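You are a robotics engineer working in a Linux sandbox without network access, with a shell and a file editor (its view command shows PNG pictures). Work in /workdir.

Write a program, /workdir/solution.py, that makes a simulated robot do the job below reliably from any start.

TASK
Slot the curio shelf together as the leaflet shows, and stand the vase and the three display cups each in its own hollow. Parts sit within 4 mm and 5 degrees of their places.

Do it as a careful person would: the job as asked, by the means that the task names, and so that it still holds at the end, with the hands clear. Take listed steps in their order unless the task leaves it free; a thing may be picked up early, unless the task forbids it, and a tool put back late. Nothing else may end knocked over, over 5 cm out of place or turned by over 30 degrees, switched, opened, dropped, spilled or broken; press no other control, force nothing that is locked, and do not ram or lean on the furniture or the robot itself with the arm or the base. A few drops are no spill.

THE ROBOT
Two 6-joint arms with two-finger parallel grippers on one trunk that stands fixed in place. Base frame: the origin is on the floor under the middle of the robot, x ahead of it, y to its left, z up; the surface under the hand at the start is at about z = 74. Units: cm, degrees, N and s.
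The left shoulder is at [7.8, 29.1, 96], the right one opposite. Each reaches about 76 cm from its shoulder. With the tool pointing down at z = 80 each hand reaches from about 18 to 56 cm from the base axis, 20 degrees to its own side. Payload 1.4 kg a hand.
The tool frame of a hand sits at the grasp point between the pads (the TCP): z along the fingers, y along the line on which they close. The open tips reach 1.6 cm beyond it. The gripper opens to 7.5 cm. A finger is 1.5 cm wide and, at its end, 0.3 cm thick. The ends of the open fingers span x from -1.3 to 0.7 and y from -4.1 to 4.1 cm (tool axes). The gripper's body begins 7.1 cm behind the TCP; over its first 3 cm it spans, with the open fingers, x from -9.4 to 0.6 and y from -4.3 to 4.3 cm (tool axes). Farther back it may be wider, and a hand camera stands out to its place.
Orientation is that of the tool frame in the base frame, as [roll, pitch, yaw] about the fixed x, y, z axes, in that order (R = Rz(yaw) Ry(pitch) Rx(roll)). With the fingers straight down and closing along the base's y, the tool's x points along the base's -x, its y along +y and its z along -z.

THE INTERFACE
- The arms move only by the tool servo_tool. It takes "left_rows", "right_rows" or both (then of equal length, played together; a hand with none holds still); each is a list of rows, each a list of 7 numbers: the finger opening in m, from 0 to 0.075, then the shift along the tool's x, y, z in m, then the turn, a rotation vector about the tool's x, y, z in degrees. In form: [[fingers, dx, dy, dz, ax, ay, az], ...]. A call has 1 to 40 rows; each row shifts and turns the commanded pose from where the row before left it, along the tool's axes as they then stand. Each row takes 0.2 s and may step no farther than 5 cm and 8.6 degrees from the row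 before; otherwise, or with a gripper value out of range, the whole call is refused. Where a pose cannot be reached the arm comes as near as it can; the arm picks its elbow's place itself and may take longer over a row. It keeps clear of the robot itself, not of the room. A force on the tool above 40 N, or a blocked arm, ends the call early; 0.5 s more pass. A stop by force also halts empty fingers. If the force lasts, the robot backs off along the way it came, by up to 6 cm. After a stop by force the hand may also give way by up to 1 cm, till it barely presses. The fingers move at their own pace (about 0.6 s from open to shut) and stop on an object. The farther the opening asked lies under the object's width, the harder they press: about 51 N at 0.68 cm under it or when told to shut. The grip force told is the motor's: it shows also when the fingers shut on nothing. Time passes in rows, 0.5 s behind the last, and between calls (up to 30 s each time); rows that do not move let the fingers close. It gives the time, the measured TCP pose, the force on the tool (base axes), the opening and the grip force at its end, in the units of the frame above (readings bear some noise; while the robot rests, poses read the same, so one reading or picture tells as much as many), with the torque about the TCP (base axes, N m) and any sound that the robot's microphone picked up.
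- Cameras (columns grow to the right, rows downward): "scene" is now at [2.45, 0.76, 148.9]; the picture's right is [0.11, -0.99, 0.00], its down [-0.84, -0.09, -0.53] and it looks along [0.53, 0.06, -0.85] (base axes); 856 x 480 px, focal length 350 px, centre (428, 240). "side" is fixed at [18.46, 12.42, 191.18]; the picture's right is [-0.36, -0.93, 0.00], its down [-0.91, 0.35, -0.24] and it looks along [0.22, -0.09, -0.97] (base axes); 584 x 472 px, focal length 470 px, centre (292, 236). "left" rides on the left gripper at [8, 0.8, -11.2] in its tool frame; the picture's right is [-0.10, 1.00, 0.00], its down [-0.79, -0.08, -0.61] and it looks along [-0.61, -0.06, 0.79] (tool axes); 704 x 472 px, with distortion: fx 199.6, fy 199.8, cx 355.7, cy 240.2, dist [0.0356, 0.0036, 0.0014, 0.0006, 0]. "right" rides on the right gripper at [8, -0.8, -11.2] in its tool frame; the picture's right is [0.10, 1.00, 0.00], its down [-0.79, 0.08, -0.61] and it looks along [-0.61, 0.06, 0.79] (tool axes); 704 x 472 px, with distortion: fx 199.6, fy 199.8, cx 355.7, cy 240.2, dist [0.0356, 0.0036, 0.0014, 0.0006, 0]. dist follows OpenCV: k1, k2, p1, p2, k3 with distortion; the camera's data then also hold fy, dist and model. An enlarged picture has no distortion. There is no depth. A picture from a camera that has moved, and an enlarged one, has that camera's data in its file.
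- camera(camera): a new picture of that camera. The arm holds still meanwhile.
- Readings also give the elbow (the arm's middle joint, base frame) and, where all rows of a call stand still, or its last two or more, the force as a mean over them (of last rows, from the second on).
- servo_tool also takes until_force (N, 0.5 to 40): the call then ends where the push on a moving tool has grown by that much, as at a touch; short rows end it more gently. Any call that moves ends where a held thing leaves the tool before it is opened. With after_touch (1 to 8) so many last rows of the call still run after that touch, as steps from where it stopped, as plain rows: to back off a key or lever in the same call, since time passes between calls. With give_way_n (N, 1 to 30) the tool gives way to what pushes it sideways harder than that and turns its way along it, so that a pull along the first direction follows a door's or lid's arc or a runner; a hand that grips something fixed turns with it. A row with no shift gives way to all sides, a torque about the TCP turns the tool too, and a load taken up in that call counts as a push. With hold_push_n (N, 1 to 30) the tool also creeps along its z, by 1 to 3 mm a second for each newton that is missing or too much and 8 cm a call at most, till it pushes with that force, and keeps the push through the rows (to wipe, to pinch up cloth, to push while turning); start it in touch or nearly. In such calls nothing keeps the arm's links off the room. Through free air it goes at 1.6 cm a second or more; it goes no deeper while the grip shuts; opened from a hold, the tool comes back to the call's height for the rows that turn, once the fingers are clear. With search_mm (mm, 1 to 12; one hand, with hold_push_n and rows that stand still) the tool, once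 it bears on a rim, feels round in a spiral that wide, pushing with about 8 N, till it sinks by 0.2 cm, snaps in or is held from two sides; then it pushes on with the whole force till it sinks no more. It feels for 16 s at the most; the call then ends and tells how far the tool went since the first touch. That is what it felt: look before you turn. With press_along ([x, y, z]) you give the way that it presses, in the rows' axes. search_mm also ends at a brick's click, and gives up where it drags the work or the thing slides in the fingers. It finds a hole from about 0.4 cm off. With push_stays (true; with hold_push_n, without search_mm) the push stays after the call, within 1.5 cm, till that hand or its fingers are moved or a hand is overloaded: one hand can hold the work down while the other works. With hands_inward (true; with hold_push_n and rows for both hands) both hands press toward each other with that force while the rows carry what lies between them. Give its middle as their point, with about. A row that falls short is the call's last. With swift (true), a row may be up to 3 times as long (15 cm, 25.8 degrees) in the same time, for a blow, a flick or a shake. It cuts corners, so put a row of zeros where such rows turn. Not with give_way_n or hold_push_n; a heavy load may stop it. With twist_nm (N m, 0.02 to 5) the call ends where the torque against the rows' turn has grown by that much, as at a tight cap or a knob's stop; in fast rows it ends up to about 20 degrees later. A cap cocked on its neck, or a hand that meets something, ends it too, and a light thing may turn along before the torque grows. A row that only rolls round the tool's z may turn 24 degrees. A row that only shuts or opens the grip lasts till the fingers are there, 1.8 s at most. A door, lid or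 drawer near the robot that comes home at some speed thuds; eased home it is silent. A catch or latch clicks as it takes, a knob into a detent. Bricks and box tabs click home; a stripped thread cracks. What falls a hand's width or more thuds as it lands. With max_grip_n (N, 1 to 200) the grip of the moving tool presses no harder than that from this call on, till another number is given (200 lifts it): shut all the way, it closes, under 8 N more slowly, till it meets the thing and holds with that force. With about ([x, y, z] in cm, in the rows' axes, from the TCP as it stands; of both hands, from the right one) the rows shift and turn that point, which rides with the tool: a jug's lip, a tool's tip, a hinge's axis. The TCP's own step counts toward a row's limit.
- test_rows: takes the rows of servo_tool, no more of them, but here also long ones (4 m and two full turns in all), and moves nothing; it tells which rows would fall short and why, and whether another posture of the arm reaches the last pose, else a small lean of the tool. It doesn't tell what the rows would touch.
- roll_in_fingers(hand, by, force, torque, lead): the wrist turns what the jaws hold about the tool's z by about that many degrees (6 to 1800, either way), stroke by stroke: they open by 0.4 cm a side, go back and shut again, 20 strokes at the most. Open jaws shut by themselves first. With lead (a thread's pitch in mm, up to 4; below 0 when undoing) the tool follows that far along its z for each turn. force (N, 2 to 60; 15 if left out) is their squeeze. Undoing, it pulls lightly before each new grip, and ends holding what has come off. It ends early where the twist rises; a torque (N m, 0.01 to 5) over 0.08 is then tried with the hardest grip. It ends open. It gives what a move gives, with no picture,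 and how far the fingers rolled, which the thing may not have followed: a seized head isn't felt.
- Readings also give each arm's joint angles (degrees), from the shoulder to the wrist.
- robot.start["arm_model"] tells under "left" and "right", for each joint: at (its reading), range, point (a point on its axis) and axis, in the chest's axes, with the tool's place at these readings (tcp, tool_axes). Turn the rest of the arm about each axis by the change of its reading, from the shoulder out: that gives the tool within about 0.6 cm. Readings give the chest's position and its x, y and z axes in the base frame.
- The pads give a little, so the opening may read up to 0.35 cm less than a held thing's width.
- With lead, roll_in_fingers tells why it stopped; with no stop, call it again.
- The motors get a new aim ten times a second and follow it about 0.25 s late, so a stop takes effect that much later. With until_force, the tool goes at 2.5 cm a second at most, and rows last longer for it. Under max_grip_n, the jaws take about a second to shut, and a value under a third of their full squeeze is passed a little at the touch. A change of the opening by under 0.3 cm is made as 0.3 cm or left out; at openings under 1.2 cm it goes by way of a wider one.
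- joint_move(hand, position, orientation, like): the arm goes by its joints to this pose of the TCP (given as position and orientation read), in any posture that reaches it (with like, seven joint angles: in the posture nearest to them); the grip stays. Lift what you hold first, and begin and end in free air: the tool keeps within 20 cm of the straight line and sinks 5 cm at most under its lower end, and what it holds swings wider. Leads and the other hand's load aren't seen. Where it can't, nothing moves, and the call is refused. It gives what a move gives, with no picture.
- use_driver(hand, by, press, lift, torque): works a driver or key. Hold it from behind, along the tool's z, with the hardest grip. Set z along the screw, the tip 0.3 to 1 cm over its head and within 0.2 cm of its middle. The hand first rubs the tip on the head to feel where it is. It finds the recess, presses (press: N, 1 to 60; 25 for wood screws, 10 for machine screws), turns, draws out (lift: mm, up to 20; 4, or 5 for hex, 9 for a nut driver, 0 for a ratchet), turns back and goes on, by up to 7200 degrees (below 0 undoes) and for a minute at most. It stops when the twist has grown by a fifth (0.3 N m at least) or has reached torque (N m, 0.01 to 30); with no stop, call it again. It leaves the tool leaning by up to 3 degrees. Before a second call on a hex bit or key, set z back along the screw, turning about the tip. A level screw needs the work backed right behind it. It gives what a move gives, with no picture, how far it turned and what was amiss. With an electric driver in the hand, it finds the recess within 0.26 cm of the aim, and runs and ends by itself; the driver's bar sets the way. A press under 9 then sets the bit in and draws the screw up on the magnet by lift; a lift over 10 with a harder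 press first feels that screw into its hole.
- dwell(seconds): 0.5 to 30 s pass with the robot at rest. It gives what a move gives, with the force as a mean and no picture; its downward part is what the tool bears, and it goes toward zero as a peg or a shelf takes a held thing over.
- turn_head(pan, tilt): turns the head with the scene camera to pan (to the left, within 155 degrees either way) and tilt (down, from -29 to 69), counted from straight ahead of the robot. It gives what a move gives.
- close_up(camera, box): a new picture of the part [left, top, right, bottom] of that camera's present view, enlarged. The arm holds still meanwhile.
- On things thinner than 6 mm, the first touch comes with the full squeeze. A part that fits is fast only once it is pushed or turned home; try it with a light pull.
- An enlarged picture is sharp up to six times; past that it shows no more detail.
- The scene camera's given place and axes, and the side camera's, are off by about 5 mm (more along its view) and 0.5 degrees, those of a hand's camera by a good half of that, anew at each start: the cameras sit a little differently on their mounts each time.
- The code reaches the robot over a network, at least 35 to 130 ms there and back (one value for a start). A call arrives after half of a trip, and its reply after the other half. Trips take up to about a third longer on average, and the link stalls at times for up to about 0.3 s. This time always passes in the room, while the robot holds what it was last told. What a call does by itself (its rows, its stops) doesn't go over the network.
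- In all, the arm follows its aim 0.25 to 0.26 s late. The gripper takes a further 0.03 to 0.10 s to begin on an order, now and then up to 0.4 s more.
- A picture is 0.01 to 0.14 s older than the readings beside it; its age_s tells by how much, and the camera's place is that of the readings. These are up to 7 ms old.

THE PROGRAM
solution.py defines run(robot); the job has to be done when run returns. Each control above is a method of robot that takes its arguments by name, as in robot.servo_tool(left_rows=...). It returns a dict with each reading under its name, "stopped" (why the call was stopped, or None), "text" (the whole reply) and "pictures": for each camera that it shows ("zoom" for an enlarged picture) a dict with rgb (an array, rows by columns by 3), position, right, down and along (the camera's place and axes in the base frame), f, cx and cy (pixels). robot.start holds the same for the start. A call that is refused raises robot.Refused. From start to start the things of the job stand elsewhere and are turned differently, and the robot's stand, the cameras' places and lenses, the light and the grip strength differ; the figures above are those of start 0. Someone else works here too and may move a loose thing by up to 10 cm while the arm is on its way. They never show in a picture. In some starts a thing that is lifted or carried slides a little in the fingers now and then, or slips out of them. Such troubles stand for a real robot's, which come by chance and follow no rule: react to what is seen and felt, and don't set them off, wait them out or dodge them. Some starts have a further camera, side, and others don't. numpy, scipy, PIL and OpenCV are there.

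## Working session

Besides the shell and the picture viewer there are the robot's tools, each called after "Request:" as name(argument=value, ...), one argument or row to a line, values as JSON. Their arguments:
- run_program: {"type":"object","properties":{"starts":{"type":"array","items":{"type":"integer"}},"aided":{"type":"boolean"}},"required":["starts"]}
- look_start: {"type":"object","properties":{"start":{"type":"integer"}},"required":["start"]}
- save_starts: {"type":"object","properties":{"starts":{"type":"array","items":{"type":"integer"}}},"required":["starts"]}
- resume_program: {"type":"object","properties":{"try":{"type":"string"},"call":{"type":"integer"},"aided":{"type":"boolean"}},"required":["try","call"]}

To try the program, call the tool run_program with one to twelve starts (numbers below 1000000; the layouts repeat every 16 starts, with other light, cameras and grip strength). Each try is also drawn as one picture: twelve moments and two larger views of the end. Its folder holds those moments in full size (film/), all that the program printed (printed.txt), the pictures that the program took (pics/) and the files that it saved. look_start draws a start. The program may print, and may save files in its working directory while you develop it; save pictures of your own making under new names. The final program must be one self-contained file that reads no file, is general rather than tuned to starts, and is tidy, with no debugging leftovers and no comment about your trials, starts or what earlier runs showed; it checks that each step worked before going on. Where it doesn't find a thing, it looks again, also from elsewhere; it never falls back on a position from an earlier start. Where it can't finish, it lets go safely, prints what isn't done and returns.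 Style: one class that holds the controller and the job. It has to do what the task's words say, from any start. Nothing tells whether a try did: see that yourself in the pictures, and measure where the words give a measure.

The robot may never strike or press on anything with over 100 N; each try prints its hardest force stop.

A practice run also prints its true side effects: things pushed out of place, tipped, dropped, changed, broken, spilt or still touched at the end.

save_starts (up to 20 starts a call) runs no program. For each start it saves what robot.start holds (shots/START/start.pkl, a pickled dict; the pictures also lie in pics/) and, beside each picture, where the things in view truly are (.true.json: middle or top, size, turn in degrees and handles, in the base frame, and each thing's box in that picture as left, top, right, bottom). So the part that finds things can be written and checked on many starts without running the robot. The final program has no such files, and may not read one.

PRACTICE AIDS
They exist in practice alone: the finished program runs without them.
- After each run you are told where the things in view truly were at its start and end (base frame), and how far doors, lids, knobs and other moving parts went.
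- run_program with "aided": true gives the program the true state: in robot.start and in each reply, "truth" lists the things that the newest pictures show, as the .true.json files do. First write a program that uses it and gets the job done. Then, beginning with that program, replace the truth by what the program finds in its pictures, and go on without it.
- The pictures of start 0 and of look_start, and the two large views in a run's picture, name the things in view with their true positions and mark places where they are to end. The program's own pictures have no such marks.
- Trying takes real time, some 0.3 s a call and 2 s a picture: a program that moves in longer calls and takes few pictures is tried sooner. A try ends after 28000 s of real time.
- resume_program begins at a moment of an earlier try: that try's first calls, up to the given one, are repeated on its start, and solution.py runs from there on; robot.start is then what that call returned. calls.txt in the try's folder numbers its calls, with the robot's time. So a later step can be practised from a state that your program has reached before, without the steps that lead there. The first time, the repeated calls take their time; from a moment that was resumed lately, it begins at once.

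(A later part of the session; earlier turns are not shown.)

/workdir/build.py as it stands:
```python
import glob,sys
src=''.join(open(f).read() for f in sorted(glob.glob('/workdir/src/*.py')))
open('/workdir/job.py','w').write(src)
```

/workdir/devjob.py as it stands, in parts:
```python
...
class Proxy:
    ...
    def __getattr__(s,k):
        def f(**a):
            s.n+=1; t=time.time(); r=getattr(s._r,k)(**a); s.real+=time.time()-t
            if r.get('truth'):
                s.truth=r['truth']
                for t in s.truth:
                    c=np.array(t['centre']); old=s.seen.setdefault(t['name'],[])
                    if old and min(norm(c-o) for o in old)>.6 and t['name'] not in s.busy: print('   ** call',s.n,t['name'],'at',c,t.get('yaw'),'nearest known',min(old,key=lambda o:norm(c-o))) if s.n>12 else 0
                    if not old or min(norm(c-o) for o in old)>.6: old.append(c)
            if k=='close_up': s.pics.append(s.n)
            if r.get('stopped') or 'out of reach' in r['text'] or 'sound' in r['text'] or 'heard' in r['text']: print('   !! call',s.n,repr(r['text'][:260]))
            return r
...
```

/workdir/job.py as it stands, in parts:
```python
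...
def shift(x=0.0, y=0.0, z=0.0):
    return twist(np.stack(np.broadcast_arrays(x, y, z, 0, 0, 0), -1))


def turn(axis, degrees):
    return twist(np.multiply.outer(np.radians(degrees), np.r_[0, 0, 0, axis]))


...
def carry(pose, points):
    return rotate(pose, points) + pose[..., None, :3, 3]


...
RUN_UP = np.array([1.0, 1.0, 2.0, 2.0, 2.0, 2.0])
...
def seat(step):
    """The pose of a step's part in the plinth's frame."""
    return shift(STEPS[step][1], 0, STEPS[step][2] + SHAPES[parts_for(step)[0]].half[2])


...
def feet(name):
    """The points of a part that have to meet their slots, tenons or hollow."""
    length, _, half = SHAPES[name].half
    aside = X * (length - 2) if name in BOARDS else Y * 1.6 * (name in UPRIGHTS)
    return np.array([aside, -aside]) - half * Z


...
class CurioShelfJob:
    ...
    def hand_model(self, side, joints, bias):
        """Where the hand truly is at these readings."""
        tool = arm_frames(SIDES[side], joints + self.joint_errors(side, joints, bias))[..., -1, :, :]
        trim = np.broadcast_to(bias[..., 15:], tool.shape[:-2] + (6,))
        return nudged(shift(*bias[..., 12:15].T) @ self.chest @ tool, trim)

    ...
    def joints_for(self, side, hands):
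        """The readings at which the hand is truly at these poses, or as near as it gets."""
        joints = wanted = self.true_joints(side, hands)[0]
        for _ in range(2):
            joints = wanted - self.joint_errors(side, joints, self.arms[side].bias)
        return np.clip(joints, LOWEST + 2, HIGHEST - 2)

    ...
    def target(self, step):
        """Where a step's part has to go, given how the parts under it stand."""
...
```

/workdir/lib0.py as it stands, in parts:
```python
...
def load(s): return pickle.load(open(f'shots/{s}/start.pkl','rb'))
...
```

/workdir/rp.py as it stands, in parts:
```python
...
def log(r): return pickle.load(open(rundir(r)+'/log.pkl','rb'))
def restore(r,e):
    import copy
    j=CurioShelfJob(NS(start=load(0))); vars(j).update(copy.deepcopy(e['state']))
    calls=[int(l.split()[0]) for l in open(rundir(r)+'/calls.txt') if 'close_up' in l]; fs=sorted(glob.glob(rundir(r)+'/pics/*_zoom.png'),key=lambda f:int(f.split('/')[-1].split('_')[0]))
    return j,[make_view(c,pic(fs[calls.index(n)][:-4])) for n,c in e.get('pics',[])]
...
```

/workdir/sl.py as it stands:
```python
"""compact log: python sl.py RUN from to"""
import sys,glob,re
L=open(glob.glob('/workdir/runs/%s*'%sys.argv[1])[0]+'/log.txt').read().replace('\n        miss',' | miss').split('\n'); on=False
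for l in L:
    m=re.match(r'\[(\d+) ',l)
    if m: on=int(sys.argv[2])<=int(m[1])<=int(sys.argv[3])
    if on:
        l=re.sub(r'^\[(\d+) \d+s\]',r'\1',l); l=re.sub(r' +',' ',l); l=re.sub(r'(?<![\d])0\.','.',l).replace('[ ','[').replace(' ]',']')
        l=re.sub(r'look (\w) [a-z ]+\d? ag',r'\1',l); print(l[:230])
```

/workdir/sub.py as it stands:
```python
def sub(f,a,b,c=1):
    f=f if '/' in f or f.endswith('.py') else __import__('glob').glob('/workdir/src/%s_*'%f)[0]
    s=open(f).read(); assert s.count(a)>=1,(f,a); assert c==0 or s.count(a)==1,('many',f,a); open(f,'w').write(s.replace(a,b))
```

```bash
cd /workdir && cat > t20.py <<'EOF'
import sys,glob,re
nan=float('nan')
for d in sorted(glob.glob('runs/%s*'%sys.argv[1])):
    print('==',d); out=[]; n=0
    for l in open(d+'/log.txt'):
        m=re.match(r'\[(\d+) ',l); n=m[1] if m else n
        if l.startswith('TRIAL'):
            t=eval(l[6:]); f=lambda v:'%d,%d'%(round(v[0]*10),round(v[1]*10))
            out.append('(%s>%s) %.1f'%(f(t['at']),f(t['at0']),t['h0'][0])+(' %s %.1f/%d p%d'%(t['key'],t['h1'][0],t['h1'][1] if t['h1'][1]==t['h1'][1] else -1,t['piv']) if 'key' in t else ''))
        elif l.startswith(('SETUP','Setback','   **')): out.append('\n'+n+' '+re.sub(' +',' ',l.strip())[:130])
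        elif 'TAKE' in l: out.append('TAKE')
    print(' | '.join(out))
EOF
python t20.py 020; grep -h builtin runs/020_start0/log.txt | cut -c1-330 | head -4
```

```text
== runs/020_start0
TAKE | 
22 SETUP left short upright 5 1 [ 18.6 27.6 108.2 -3.6 100.7 13.2] | (1,1>0,1) 0.1 | (2,-1>0,1) 0.0 | (0,-2>0,1) 0.1 | (-1,-2>0,2) 1.2 w25 0.1/2 p1 | (2,-2>0,1) 0.0 | (0,-2>0,1) 0.0 | (2,-4>0,0) 0.2 w60 0.0/1 p1 | TAKE | (2,-3>0,-1) 0.1 | (1,0>0,-1) 0.1 | (4,1>4,4) 1.4 push 1.4/1 p5 | (0,0>0,0) 1.1 rock 0.1/1 p2 | (3,-2>0,0) 0.1 | (3,-3>0,-1) 0.1 | (3,-4>4,5) 1.5 nf90 1.4/3 p4 | (5,-1>6,9) 1.4 search 1.6/14 p1 | (0,-9>0,0) 0.6 w25 0.2/2 p0 | TAKE | (1,1>0,0) 1.1 w60 0.0/0 p0 | (2,0>0,-1) 0.0 | (1,4>1,12) 1.4 push 1.4/1 p5 | (5,-2>6,8) 1.5 rock 1.5/6 p0 | (2,-2>0,-1) 0.1 | (2,2>2,13) 1.4 nf90 1.5/6 p2 | (7,-3>8,8) 1.5 search 1.6/17 p5 | (1,-11>0,1) 0.5 w25 0.2/3 p0 | TAKE | (1,-1>0,-1) 0.1 | (1,2>0,-1) 0.0 | (2,-2>0,-1) 0.1 | (5,-1>4,2) 1.4 w60 1.4/3 p1 | (1,0>0,0) 0.1 | (3,-2>0,0) 0.1 | (2,1>0,-1) 0.0 | TAKE | (2,0>0,-1) 0.0 | (1,-3>0,-1) 0.1 | (4,2>1,0) 1.2 push 0.1/0 p2 | (2,-1>0,0) 1.1 rock 0.0/1 p2 | (2,1>1,0) 1.1 nf90 0.0/1 p1 | (1,1>0,0) 0.0 | (1,-6>0,0) 0.3 search 0.0/0 p8 | (-1,-1>-1,2) 1.1 w25 0.0/1 p0 | TAKE | (2,3>1,1) 1.1 w60 0.0/1 p0 | (0,2>0,0) 0.1 | (0,1>0,0) 0.1 | (3,0>0,0) 0.1 | (2,-1>0,0) 0.1 | (5,-2>5,-2) 1.4 push 1.4/1 p3 | (5,-4>5,0) 1.4 rock 1.5/5 p0 | (3,0>4,8) 1.4 nf90 1.4/2 p3 | (6,-3>6,6) 1.4 search 1.5/9 p0 | (-1,-7>0,1) 0.3 w25 0.1/1 p0 | TAKE
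== runs/020_start11
TAKE | 
20 SETUP left short upright 1 0 [ 3.6 19.9 130.7 -31.9 93.2 3.4] | (0,2>-1,-2) 0.0 | (0,-3>-1,2) 0.2 w25 0.1/2 p5 | (1,-9>-1,-4) 0.2 w60 0.1/1 p6 | (0,4>-1,3) 1.2 push 1.2/15 p15 | 
63 Setback the left arm stopped: stopped in row 7 (left hand): the force on the tool passed its limit at 40 N (the readings are from 
== runs/020_start12
TAKE | 
22 SETUP right short upright 4 0 [ 31.1 36.6 85. 29.6 103.1 23.8] | (1,0>0,0) 0.0 | (2,0>0,0) 0.1 | (2,-3>1,-6) 1.3 w25 1.4/4 p0 | (4,1>0,0) 0.1 | (4,2>4,0) 1.4 w60 1.4/3 p0 | (0,-3>0,-8) 1.3 push 1.4/1 p4 | (3,0>1,-2) 1.2 rock 0.0/1 p1 | TAKE | (1,-1>-1,0) 1.1 nf90 0.0/1 p2 | (2,0>0,-1) 0.0 | (4,0>0,-1) 1.1 search 0.1/2 p4 | (2,4>0,0) 0.0 | (2,-1>1,-1) 1.2 w25 0.0/1 p0 | (3,-1>1,-1) 1.2 w60 0.1/2 p3 | (0,2>0,0) 0.1 | TAKE | (3,-4>2,-6) 1.3 push 1.4/1 p4 | (3,1>0,0) 0.1 | (5,2>4,0) 1.4 rock 1.5/4 p0 | (3,0>5,-6) 1.4 nf90 1.4/3 p3 | (7,5>9,-1) 1.4 search 1.6/16 p0 | (0,8>0,1) 0.3 w25 0.0/0 p0 | (1,4>0,0) 0.1 | TAKE | (3,0>0,0) 0.0 | (5,0>5,-3) 1.4 w60 1.4/3 p0 | (3,1>3,-1) 1.4 push 1.4/2 p4 | (3,2>0,0) 0.0 | (1,2>0,0) 0.1 | (3,2>4,-3) 1.4 rock 1.5/4 p1 | (3,2>0,0) 0.1 | TAKE | (5,-1>0,0) 1.2 nf90 0.0/1 p4 | (6,2>7,-4) 1.4 search 1.5/9 p6 | (5,7>7,-3) 1.4 w25 1.4/2 p0 | (5,0>6,-8) 1.4 w60 1.5/5 p0 | (1,1>0,0) 0.0 | (2,2>0,0) 0.0 | (4,1>5,-9) 1.4 push 1.5/6 p0 | (3,1>6,-8) 1.5 rock 1.5/5 p0 | (3,-1>1,-1) 1.3 nf90 1.4/12 p9 | (2,3>0,-3) 0.4 search 0.1/2 p4 | (4,6>6,-6) 1.6 w25 1.6/12 p0 | (0,3>0,4) 0.3 w60 0.3/7 p4 | 
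433 ** call 434 shelf plinth at [48.5 7. 75.4] 91.0 nearest known [49.4 7.3 75.3] | 
433 ** call 435 shelf plinth at [47.5 4.2 76.1] 94.0 nearest known [48.5 7. 75.4] | (3,-4>13,-24) 2.8 push 2.8/10 p0 | (1,2>7,-19) 2.8 rock 2.8/7 p0 | (3,-1>8,-22) 2.8 nf90 2.8/8 p0 | (8,1>13,-18) 2.8 search 2.7/9 p10 | 
479 ** call 480 long shelf board at [36.7 4. 74.6] -89.0 nearest known [36. 3.5 74.6] | 
482 ** call 483 long shelf board at [37.4 4.6 74.6] -90.0 nearest known [36.7 4. 74.6] | (6,-2>11,-17) 3.4 w25 3.7/10 p0
== runs/020_start7
TAKE | 
22 SETUP right tall upright 2 [15.9 33.7 76.5 25.4 93. 4.8] | (1,2>0,-1) 0.1 | (-2,-3>0,0) 0.1 | (-3,-4>0,0) 0.4 w25 0.0/0 p0 | (-1,-4>0,0) 0.2 w60 0.0/0 p0 | (0,-1>0,0) 0.0 | (-2,-4>0,0) 0.0 | (-2,-4>1,0) 0.2 push 0.5/2 p4 | (-3,-2>0,0) 0.0 | TAKE | (1,-7>1,-5) 1.4 rock 0.1/1 p0 | (-1,-1>0,0) 0.1 | (0,-4>0,-1) 0.2 nf90 0.0/1 p1 | (-4,-5>-4,2) 1.4 search 1.5/8 p9 | (-3,-11>0,-1) 0.2 w25 0.1/2 p0 | (0,-6>0,-1) 0.0 | (-2,-1>0,0) 0.0 | TAKE | (0,-6>0,-4) 1.4 w60 0.1/1 p0 | (-1,-5>0,0) 0.4 push 0.7/2 p2 | (-3,-2>0,0) 0.1 | (-3,-2>-3,7) 1.4 rock 1.5/4 p0 | (-3,-2>0,0) 0.2 nf90 0.0/0 p1 | (-6,-4>-5,5) 1.4 search 1.5/7 p11 | (-5,-11>-3,2) 1.5 w25 1.3/4 p0 | (0,-6>0,-1) 0.1 | TAKE | (-3,-2>0,0) 0.2 w60 0.0/0 p0 | (-2,-3>0,-1) 0.4 push 0.6/1 p2 | (-3,0>-1,1) 1.2 rock 0.0/1 p1 | (-1,-4>0,0) 0.4 nf90 0.0/1 p1 | (-4,-2>-3,8) 1.4 search 1.5/7 p10 | (-3,-8>1,-1) 0.1 | (-2,-4>0,-1) 0.0 | TAKE | (-1,-3>0,0) 0.2 w25 0.0/0 p0 | (-1,-8>-1,-7) 1.4 w60 0.2/1 p0 | (-2,-1>0,0) 0.3 push 0.5/2 p4 | (-3,-2>-2,8) 1.4 rock 1.4/4 p0 | (-3,-3>-3,6) 1.4 nf90 1.4/2 p3 | (-5,-5>-4,4) 1.4 search 1.5/8 p9 | (-8,-8>-7,4) 1.5 w25 1.5/3 p0 | (0,-4>1,1) 1.1 w60 0.7/3 p6 | (-2,-12>0,-1) 0.5 push 0.5/1 p4 | (-1,-6>0,-1) 0.1 | TAKE | (-3,-4>-2,-3) 1.4 rock 0.5/2 p0 | (0,-2>0,0) 0.1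 | (-4,-3>-3,2) 1.4 nf90 1.4/2 p2 | (-7,-8>-7,-2) 1.4 search 1.5/4 p12
== runs/020_start9
TAKE | 
20 SETUP right short upright 2 1 [ 33.9 62. 48.7 22.4 114.2 23.9] | (0,-2>0,1) 0.0 | (1,-4>1,1) 1.2 w25 0.2/1 p0 | (-1,-3>-1,1) 1.1 w60 0.0/1 p0 | (-3,0>-5,8) 1.4 push 1.5/5 p0 | (-1,-6>-1,-1) 1.2 rock 0.0/1 p0 | (-3,-5>-6,3) 1.4 nf90 1.5/5 p0 | (-12,-3>-14,4) 1.4 search 1.6/15 p0 | (0,-2>0,1) 0.1 | TAKE | (3,-4>1,0) 1.2 w25 1.2/1 p1 | (0,-2>0,1) 0.0 | (-2,0>0,0) 0.1 | (-4,-1>-5,8) 1.5 w60 1.5/7 p0 | (-3,-5>0,-1) 0.5 push 0.1/2 p2 | (-2,3>0,3) 1.1 rock 0.2/4 p6 | (-1,0>-1,5) 1.3 nf90 1.7/9 p11 | 
173 ** call 174 long shelf board at [50.9 -1.5 74.6] -80.0 nearest known [49.5 -2.4 74.6] | 
176 ** call 178 long shelf board at [52.7 -1.6 74.6] -81.0 nearest known [50.9 -1.5 74.6] | (-4,5>-12,21) 5.0 search 6.6/19 p0 | 
185 ** call 186 long shelf board at [54.1 -1.2 74.6] -87.0 nearest known [52.7 -1.6 74.6] | (-8,5>-12,19) 5.2 w25 5.7/12 p0 | 
191 ** call 192 long shelf board at [53.5 -1.6 74.6] -86.0 nearest known [54.1 -1.2 74.6] | 
191 ** call 193 long shelf board at [52. -1.7 74.6] -80.0 nearest known [52.7 -1.6 74.6] | 
198 Setback the right arm stopped: stopped in row 34 (right hand): the arm was blocked (hand on something outside); the commanded pose | 
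203 ** call 204 shelf plinth at [63.8 2.4 75.3] -89.0 nearest known [62.6 2.3 75.3] | 
203 ** call 204 long shelf board at [55.5 0.2 74.6] -89.0 nearest known [54.1 -1.2 74.6] | 
206 ** call 207 shelf plinth at [65.1 2.5 75.3] -89.0 nearest known [63.8 2.4 75.3] | 
206 ** call 207 long shelf board at [56.7 2.1 74.6] -89.0 nearest known [55.5 0.2 74.6] | (-2,4>-9,17) 4.2 push 4.1/12 p0 | (-1,-3>-4,4) 2.2 rock 2.7/2 p0 | (4,-6>1,1) 1.9 nf90 2.7/3 p0 | (-7,-4>-12,2) 2.1 search 3.9/11 p0 | (1,2>-4,12) 2.9 w25 3.3/5 p0 | (0,-1>-3,7) 2.6 w60 3.2/5 p0 | (2,-5>-3,5) 2.9 push 3.4/7 p0 | (2,-2>0,7) 2.9 rock 3.3/5 p0 | (1,-1>-4,8) 3.0 nf90 3.6/7 p0 | (-8,2>-13,13) 3.5 search 4.9/14 p0 | (5,1>-1,11) 3.1 w25 3.5/6 p0 | (-3,-3>-6,5) 3.3 w60 3.8/9 p0 | (-2,-5>-6,6) 2.9 push 3.6/8 p0 | (-1,-4>-5,6) 2.9 rock 3.4/6 p0 | (0,-2>-3,7) 2.9 nf90 3.6/7 p0 | (-6,-4>-10,6) 3.1 search 4.3/13 p0 | (-5,3>-10,14) 3.5 w25 3.8/8 p0 | (1,-4>-1,6) 2.9 w60 3.5/7 p0 | (0,-5>-3,4) 3.0 push 3.6/8 p0 | (1,-4>-4,3) 2.9 rock 3.3/5 p0 | (1,-2>-2,9) 2.8 nf90 3.6/8 p0 | (-5,-1>-8,5) 2.4 search 3.5/8 p0 | (-2,1>-3,9) 2.8 w25 3.1/6 p0 | (-3,0>-7,9) 3.0 w60 3.4/7 p0
     builtin: , tilt: [0.0, 57.0]
     builtin: , tilt: [0.0, 57.0]
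     builtin: , tilt: [0.0, 57.0]
     builtin: , tilt: [0.0, 57.0]
```

```bash
cd /workdir
python - <<'EOF'
from sub import sub
sub('devjob.py',"""print('   !! call',s.n,repr(r['text'][:260]))""","""print('   !! call',s.n,[l for l in r['text'].split('\\n') if not l.startswith(('left_','right_','chest','head','time','stops so','left joints','right joints'))],r.get('left_joint angles'),r.get('right_joint angles'))""")
sub('devjob.py',"'sound' in r['text'] or 'heard' in r['text']","'sound' in r['text'] or 'heard' in r['text'] or 'leant' in r['text']")
EOF
tail -32 runs/020_start11/log.txt | cut -c1-330; python - <<'EOF'
import pickle
from job import *
L=pickle.load(open('runs/020_start11/log.pkl','rb'))
for e in L[-3:]: print(e['n'],e['state']['arms']['left'].joints,e['state']['arms']['left'].command,e['state']['arms']['left'].aim)
print(L[-1]['state']['reading']['text'])
EOF
```

```text
Traceback (most recent call last):
  File "/workdir/exp1.py", line 46, in run
    key=list(S)[k%len(S)]; k+=1; l=s.local[name]; p=s.pose('plinth'); S[key](); _,ab,le=s.miss(side,name,target,[])
                                                                      ~~~~~~^^
  File "/workdir/exp1.py", line 61, in <lambda>
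    rock=lambda:s.shake(side,name,.3,2.5,.5),nf90=lambda:s.shake(side,name,1.1,0,.75,ff=False,per=8),search=lambda:s.builtin(side,name))
                ~~~~~~~^^^^^^^^^^^^^^^^^^^^^
  File "/workdir/exp1.py", line 12, in shake
    try: s.play(side,line+arm.aim-line[0],free=False)
         ~~~~~~^^^^^^^^^^^^^^^^^^^^^^^^^^^^^^^^^^^^^^
  File "/workdir/job.py", line 1140, in play
    raise Trouble(f"the {side} arm stopped: {self.reading['stopped'] or 'out of reach'}")
job.Trouble: the left arm stopped: stopped in row 7 (left hand): the force on the tool passed its limit at 40 N (the readings are from after the stop); the commanded pose is now the measured one

During handling of the above exception, another exception occurred:

Traceback (most recent call last):
  File "/workdir/exp1.py", line 57, in run
    s.glide_by(side,3*Z)
    ~~~~~~~~~~^^^^^^^^^^
  File "/workdir/job.py", line 1156, in glide_by
    self.glide(side, shift(*way) @ self.hand_model(side, self.arms[side].aim, self.arms[side].bias),
    ~~~~~~~~~~^^^^^^^^^^^^^^^^^^^^^^^^^^^^^^^^^^^^^^^^^^^^^^^^^^^^^^^^^^^^^^^^^^^^^^^^^^^^^^^^^^^^^^
  File "/workdir/job.py", line 1153, in glide
    self.play(side, paced(arm.sign, line + arm.aim - line[0], speed), free=free)
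    ~~~~~~~~~^^^^^^^^^^^^^^^^^^^^^^^^^^^^^^^^^^^^^^^^^^^^^^^^^^^^^^^^^^^^^^^^^^^
  File "/workdir/job.py", line 1140, in play
    raise Trouble(f"the {side} arm stopped: {self.reading['stopped'] or 'out of reach'}")
job.Trouble: the left arm stopped: out of reach
[65 140s] END real 175s
56 [  4.6  33.8 140.9 -68.9  95.1   2.5] [  4.90839758  32.81125782 141.3326274  -65.8872951   95.74262831
   2.83820694] [  4.4         34.19304862 140.89463256 -66.35257278  94.89999863
   2.        ]
60 [  4.5  45.3 141.5 -92.6  92.5   0.5] [  3.73519426  47.59067353 141.5398746  -86.92630471  94.23318416
  -0.65522742] [  4.5  45.3 141.5 -92.6  92.5   0.5]
63 [  4.4  45.8 141.2 -92.6  92.6   0.5] [  3.73519426  52.08145437 140.26159796 -86.92630471  94.23317842
  -0.65522742] [  4.5         49.79078084 140.22172336 -92.6         92.49999928
   0.5       ]
time: 135.4
left_position: [53.41, 27.02, 83.18]
left_orientation: [-176.1, 85.6, -177.9]
left_wrist_force: [-15.2, -1.6, 34.4]
left_mean force: [-14.64, -0.64, 35.4]
left_moment: [0.02, 5.79, 0.09]
left_width: 1.11
left_gripper_force: 50.6
left_joint angles: [4.4, 45.8, 0.0, 141.2, -92.6, 92.6, 0.5]
left_elbow: [26.78, 28.39, 114.42]
right_position: [42.77, -29.6, 124.9]
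right_orientation: [178.6, 66.6, 179.4]
right_wrist_force: [0.2, -0.2, 0.0]
right_mean force: [1.22, -0.25, 0.71]
right_moment: [-0.04, 0.09, 0.01]
right_width: 7.5
right_gripper_force: 0.0
right_joint angles: [0.3, -10.1, 0.0, 73.0, 50.5, 89.5, 0.4]
right_elbow: [3.39, -30.0, 122.0]
left joints allow a turn about the tool's z of: [40.0, -30.0]
chest position: [-0.06, -0.03, 96.0]
chest axes: [[1.0, 0.0, 0.0008], [0.0, 1.0, 0.0003], [-0.0008, -0.0003, 1.0]]
head pan, tilt: [0.1, 57.0]
```

```bash
cd /workdir && python sl.py 016_start7 130 158; python - <<'EOF'
import pickle,glob
from job import *
np.set_printoptions(precision=2,suppress=True)
for r in ['015_start2','016_start7','016_start12']:
    L=pickle.load(open('runs/%s/log.pkl'%r,'rb')); e=[e for e in L if 'survey' in e and e['n']<(450 if '12' in r else 999)][-1]
    P=[t for t in e['truth'] if t['name']=='shelf plinth'][0]; T=shift(*P['centre'])@turn(Z,P['yaw'])
    print(r,[(t['name'][:9],carry(inv(T),np.array([t['centre']]))[0].round(1).tolist(),t['tilt']) for t in e['truth'] if t['name'] in('display cup','bud vase')])
print([seat(k)[:3,3] for k in (4,5,8,12)])
EOF
export OMP_NUM_THREADS=1; K=cup python seq.py 015 016_start7 016_start12; K=board python seq.py 015 016_start4 016_start7 016_start12
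```

```text
130 SURVEY 2s missing [] built 4 off {}
130 TAKE left blue cup w 5.1 at [-.39 -.33 1.38] q [21. 24. 134. 4. 120. 58.]
132 l .89/.84 hand [-.44 -.07 -.08] .5° part [.09 -.03 .] .0°
134 l .74/.81 hand [-.19 -.06 -.06] .2° part [-. -.1 -.] .0°
136 l .76/.83 hand [. -.02 -.04] .1° part [.01 -.02 -.] .0°
138 l .83/.81 hand [-.14 .01 .] .4° part [-.02 .04 .] .0°
 ** call 139 display cup at [39.5 22.8 75.5] -156.0 nearest known [38.8 23.6 75.5]
139 width 4.87 16.4
141 l .80/.85 hand [.12 -. -.1] .5° part [-.07 -.26 .25] .2°
141 PLACE left blue cup on plinth
144 l .82/.86 hand [-.14 -.04 -.01] .5° part [.11 .01 -.17] .4° err [-.07 -.07 -.01] | miss .60 above [3. 3.] lean .4 at [-.2 -.56]
147 l .77/.88 hand [-. .08 -.05] .2° part [.02 .01 -.02] .1° err [-.07 -.13 .01] | miss .25 above [.51 .51] lean .2 at [-.25 .03]
150 l .80/.88 hand [.03 -.02 .02] .1° part [. .01 -.01] .2° err [-.12 -.09 .06] | miss .09 above [1.17 1.17] lean .0 at [.09 -.03]
153 l .76/.88 hand [-.16 .1 -.] .3° part [-.03 -.02 .05] .3° err [-.14 -.15 .09] | miss .17 above [.16 .16] lean .6 at [.14 .07]
157 l .81/.89 hand [.21 .18 -.14] .2° part [.06 -.01 -.01] .1° err [-.1 -.15 .02] | miss .03 above [.02 .02] lean .1 at [.03 .]
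157 placed; real 493s robot 437s
015_start2 [('display c', [-9.8, 0.2, 9.7], 0), ('display c', [3.9, 0.1, 16.9], 0), ('display c', [-34.6, 14.8, 0.2], 0), ('bud vase', [6.9, 0.0, 5.7], 0)]
016_start7 [('display c', [-10.3, 0.0, 9.9], 11), ('display c', [4.0, 0.2, 16.9], 0), ('display c', [-28.1, 11.0, 0.2], 0), ('bud vase', [7.0, 0.2, 5.7], 0)]
016_start12 [('display c', [-9.8, -0.2, 9.7], 0), ('display c', [3.8, -0.1, 16.9], 0), ('display c', [36.7, -0.7, 0.2], 0), ('bud vase', [6.9, -0.2, 5.7], 0)]
[array([-9.8 ,  0.  ,  9.66]), array([7. , 0. , 5.7]), array([ 3.8 ,  0.  , 16.86]), array([ 3.8 ,  0.  , 24.06])]
015_start2{'left': 0.0} 34 mean [ 0.01 -0.08 -0.01  0.71] rms [0.06 0.13 0.04] >.2: 2
016_start7{'left': 0.0} 9 mean [-0.04 -0.09 -0.01  0.71] rms [0.05 0.12 0.03] >.2: 0
016_start12{'left': 0.0} 7 mean [-0.01  0.08  0.    0.81] rms [0.03 0.08 0.02] >.2: 0
015_start2{'left': 0.0, 'right': 0.12} 13 mean [-0.01 -0.03  0.01  0.81] rms [0.04 0.04 0.03] >.2: 0
016_start4{'left': 0.0, 'right': 0.46} 3 mean [-0.04  0.13  0.08  0.81] rms [0.04 0.13 0.14] >.2: 1
016_start7{'left': -0.23, 'right': -0.08} 11 mean [ 0.06  0.16 -0.28  0.78] rms [0.14 0.31 0.43] >.2: 5
016_start12{'left': 0.0, 'right': -0.28} 8 mean [ 0.01 -0.06 -0.11  0.87] rms [0.06 0.09 0.15] >.2: 3
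```

```bash
cd /workdir && python - <<'EOF'
import pickle,glob
from job import *
L=pickle.load(open('runs/016_start7/log.pkl','rb')); last=None
for e in L:
    if 'truth' in e:
        c=[(t['centre'],t['tilt']) for t in e['truth'] if t['name']=='display cup' and 84<t['centre'][2]<86.5]
        if c and c!=last: print(e['n'],e.get('args',('survey',))[:2],c); last=c
EOF
python sl.py 016_start7 195 234; export OMP_NUM_THREADS=1; K=board python seq.py -v -a 016_start7 | cut -c12-130
```

```text
147 ('left', 'blue cup') [([54.5, 7.6, 85.5], 0)]
150 ('left', 'blue cup') [([54.5, 7.2, 86.1], 1)]
153 ('left', 'blue cup') [([54.7, 7.2, 85.1], 1)]
157 ('left', 'blue cup') [([54.6, 7.3, 85.0], 0)]
216 ('right', 'short upright 1') [([54.3, 8.0, 85.2], 12)]
225 ('right', 'short upright 1') [([54.4, 7.9, 85.2], 12)]
229 ('right', 'short upright 1') [([54.3, 8.0, 85.2], 12)]
275 ('left', 'long board') [([54.4, 8.0, 85.2], 11)]
339 ('right', 'short upright 3') [([54.4, 7.9, 85.2], 11)]
195 SURVEY 1s missing [] built 6 off {}
195 TAKE right short upright 1 w 1.2 at [. .52 2.1] q [-16. 10. 153. -36. 84. -2.]
197 r .84/.88 hand [.11 -.07 .06] .5° part [-. .01 -.] .1°
199 r .83/.88 hand [.12 .04 .02] .3° part [.01 . .] .1°
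201 r .84/.86 hand [.03 .05 -.01] .1° part [.01 .01 .] .1°
203 r .85/.87 hand [-.1 -.02 -.04] .2° part [-. .02 -.01] .3°
204 width 1.12 57.1
206 r .78/.85 hand [.01 -.01 -.07] .3° part [.01 .16 -.15] 1.3°
206 PLACE right short upright 1 on plinth
210 r .67/.83 hand [-.16 -.07 -.14] .5° part [.02 .01 -.] .4° err [-.12 -.13 .01] yaw -.7 | miss .78 above [3.26 3.32] lean 1.3 at [-.12 -.69]
213 r .66/.84 hand [.01 -.03 -.08] .1° part [-. -. .] .2° err [-.11 -.11 -.01] yaw -.1 | miss .15 above [2.17 2.16] lean .1 at [-.01 .14]
216 r .74/.81 hand [-.01 -.02 -.06] .1° part [-.01 . -.01] .5° err [-.06 -.13 .06] yaw -.9 | miss .18 above [1.63 1.64] lean .1 at [-.04 -.17]
219 r .72/.79 hand [.01 .05 .07] .1° part [.01 .01 -.01] .2° err [-.12 -.18 .09] yaw -.0 | miss .20 above [2.47 2.45] lean .5 at [-.01 .17]
222 r .75/.80 hand [-.03 -.01 .01] .1° part [-. -. .01] .1° err [-.13 -.12 .09] yaw -.1 | miss .12 above [1.96 1.96] lean .1 at [.13 -.01]
225 r .74/.83 hand [-.02 .04 .03] .4° part [-.03 . -.] .1° err [-.15 -.14 .02] yaw -.2 | miss .08 above [.08 .04] lean .8 at [.03 -.01]
229 r .66/.82 hand [.15 -.33 -.19] .4° part [-.08 -.02 -.01] .4° err [-.14 -.08 .05] yaw -.3 | miss .06 above [.01 .01] lean .2 at [.02 .04]
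229 placed; real 618s robot 538s
234 SURVEY 1s missing [] built 7 off {}
234 TAKE right long board w 5.8 at [4.77 -. 1.35] q [38. 42. 97. 21. 69. -49.]
115 medium board ag 0.85 err [-0.01  0.01  0.04] chg [-0.    0.    0.    0.    0.02 -0.01]
118 medium board ag 0.87 err [-0.04 -0.01  0.11] chg [ 0.    0.   -0.    0.06  0.   -0.02]
121 medium board ag 0.84 err [-0.09  0.01  0.12] chg [ 0.01 -0.    0.    0.03  0.06 -0.  ]
263 long board ag 0.67 err [ 0.32  0.67 -0.85] chg [ 1.18  0.16  0.34  0.09  0.25 -0.95]
266 long board ag 0.76 err [ 0.2   0.45 -0.65] chg [ 0.23  0.15  0.55 -0.09  1.11 -1.01]
269 long board ag 0.71 err [ 0.11  0.55 -0.64] chg [ 0.17  0.15  0.56  0.23  0.37 -0.31]
272 long board ag 0.80 err [ 0.08  0.21 -0.44] chg [ 0.08  0.14  0.34  0.09  0.64 -0.79]
275 long board ag 0.76 err [ 0.18  0.21 -0.44] chg [ 0.05  0.16  0.37  0.27  0.08 -0.15]
401 short board ag 0.78 err [-0.02 -0.07 -0.1 ] chg [ 0.01 -0.17 -0.04  0.69  0.04  0.14]
404 short board ag 0.78 err [-0.02 -0.12 -0.04] chg [-0.01 -0.1   0.02 -0.05 -0.09  0.17]
407 short board ag 0.82 err [-0.09 -0.12 -0.13] chg [-0.   -0.1   0.02  0.04  0.04  0.17]
'left': -0.23, 'right': -0.08} 11 mean [ 0.06  0.16 -0.28  0.78] rms [0.14 0.31 0.43] >.2: 5
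```

```bash
cd /workdir && cat > t17.py <<'EOF'
from rp import *
r='016_start7'
e=[e for e in log(r) if 'pics' in e and e['n']==213][-1]
j,_=restore(r,e); j.local=e['after']; name='short upright 1'; side='right'; tg=j.target(6); arm=j.arms[side]
hand=shift(z=2)@tg@inv(j.local[name]); goal,before=j.joints_for(side,shift(z=np.array([0,2.5]))@hand); back=before-goal; print(goal,back)
for d in ([1,-1,-1,1,-1,1],[1,-1,-1,1,1,1],[1,-1,-1,1,-1,-1],[1,-1,-1,1,1,-1]):
    sides=np.where(np.abs(back)>RUN_UP/3,np.sign(back),d); b=goal+sides*np.maximum(np.abs(back),RUN_UP)
    print(sides,carry(inv(tg)@j.hand_model(side,b,arm.bias)@j.local[name],feet(name))-feet(name))
EOF
python t17.py
```

```text
[ 38.49  40.11  76.12  12.64 108.7   20.72] [ 0.   -1.14 -3.87  5.01  0.    0.  ]
[ 1. -1. -1.  1. -1.  1.] [[-1.99 -0.63  4.41]
 [-1.93 -0.63  4.44]]
[ 1. -1. -1.  1.  1.  1.] [[-0.51 -0.15  4.63]
 [-0.6  -0.14  4.6 ]]
[ 1. -1. -1.  1. -1. -1.] [[-1.44 -0.62  4.38]
 [-1.23 -0.61  4.42]]
[ 1. -1. -1.  1.  1. -1.] [[ 0.05 -0.16  4.63]
 [ 0.1  -0.16  4.6 ]]
```

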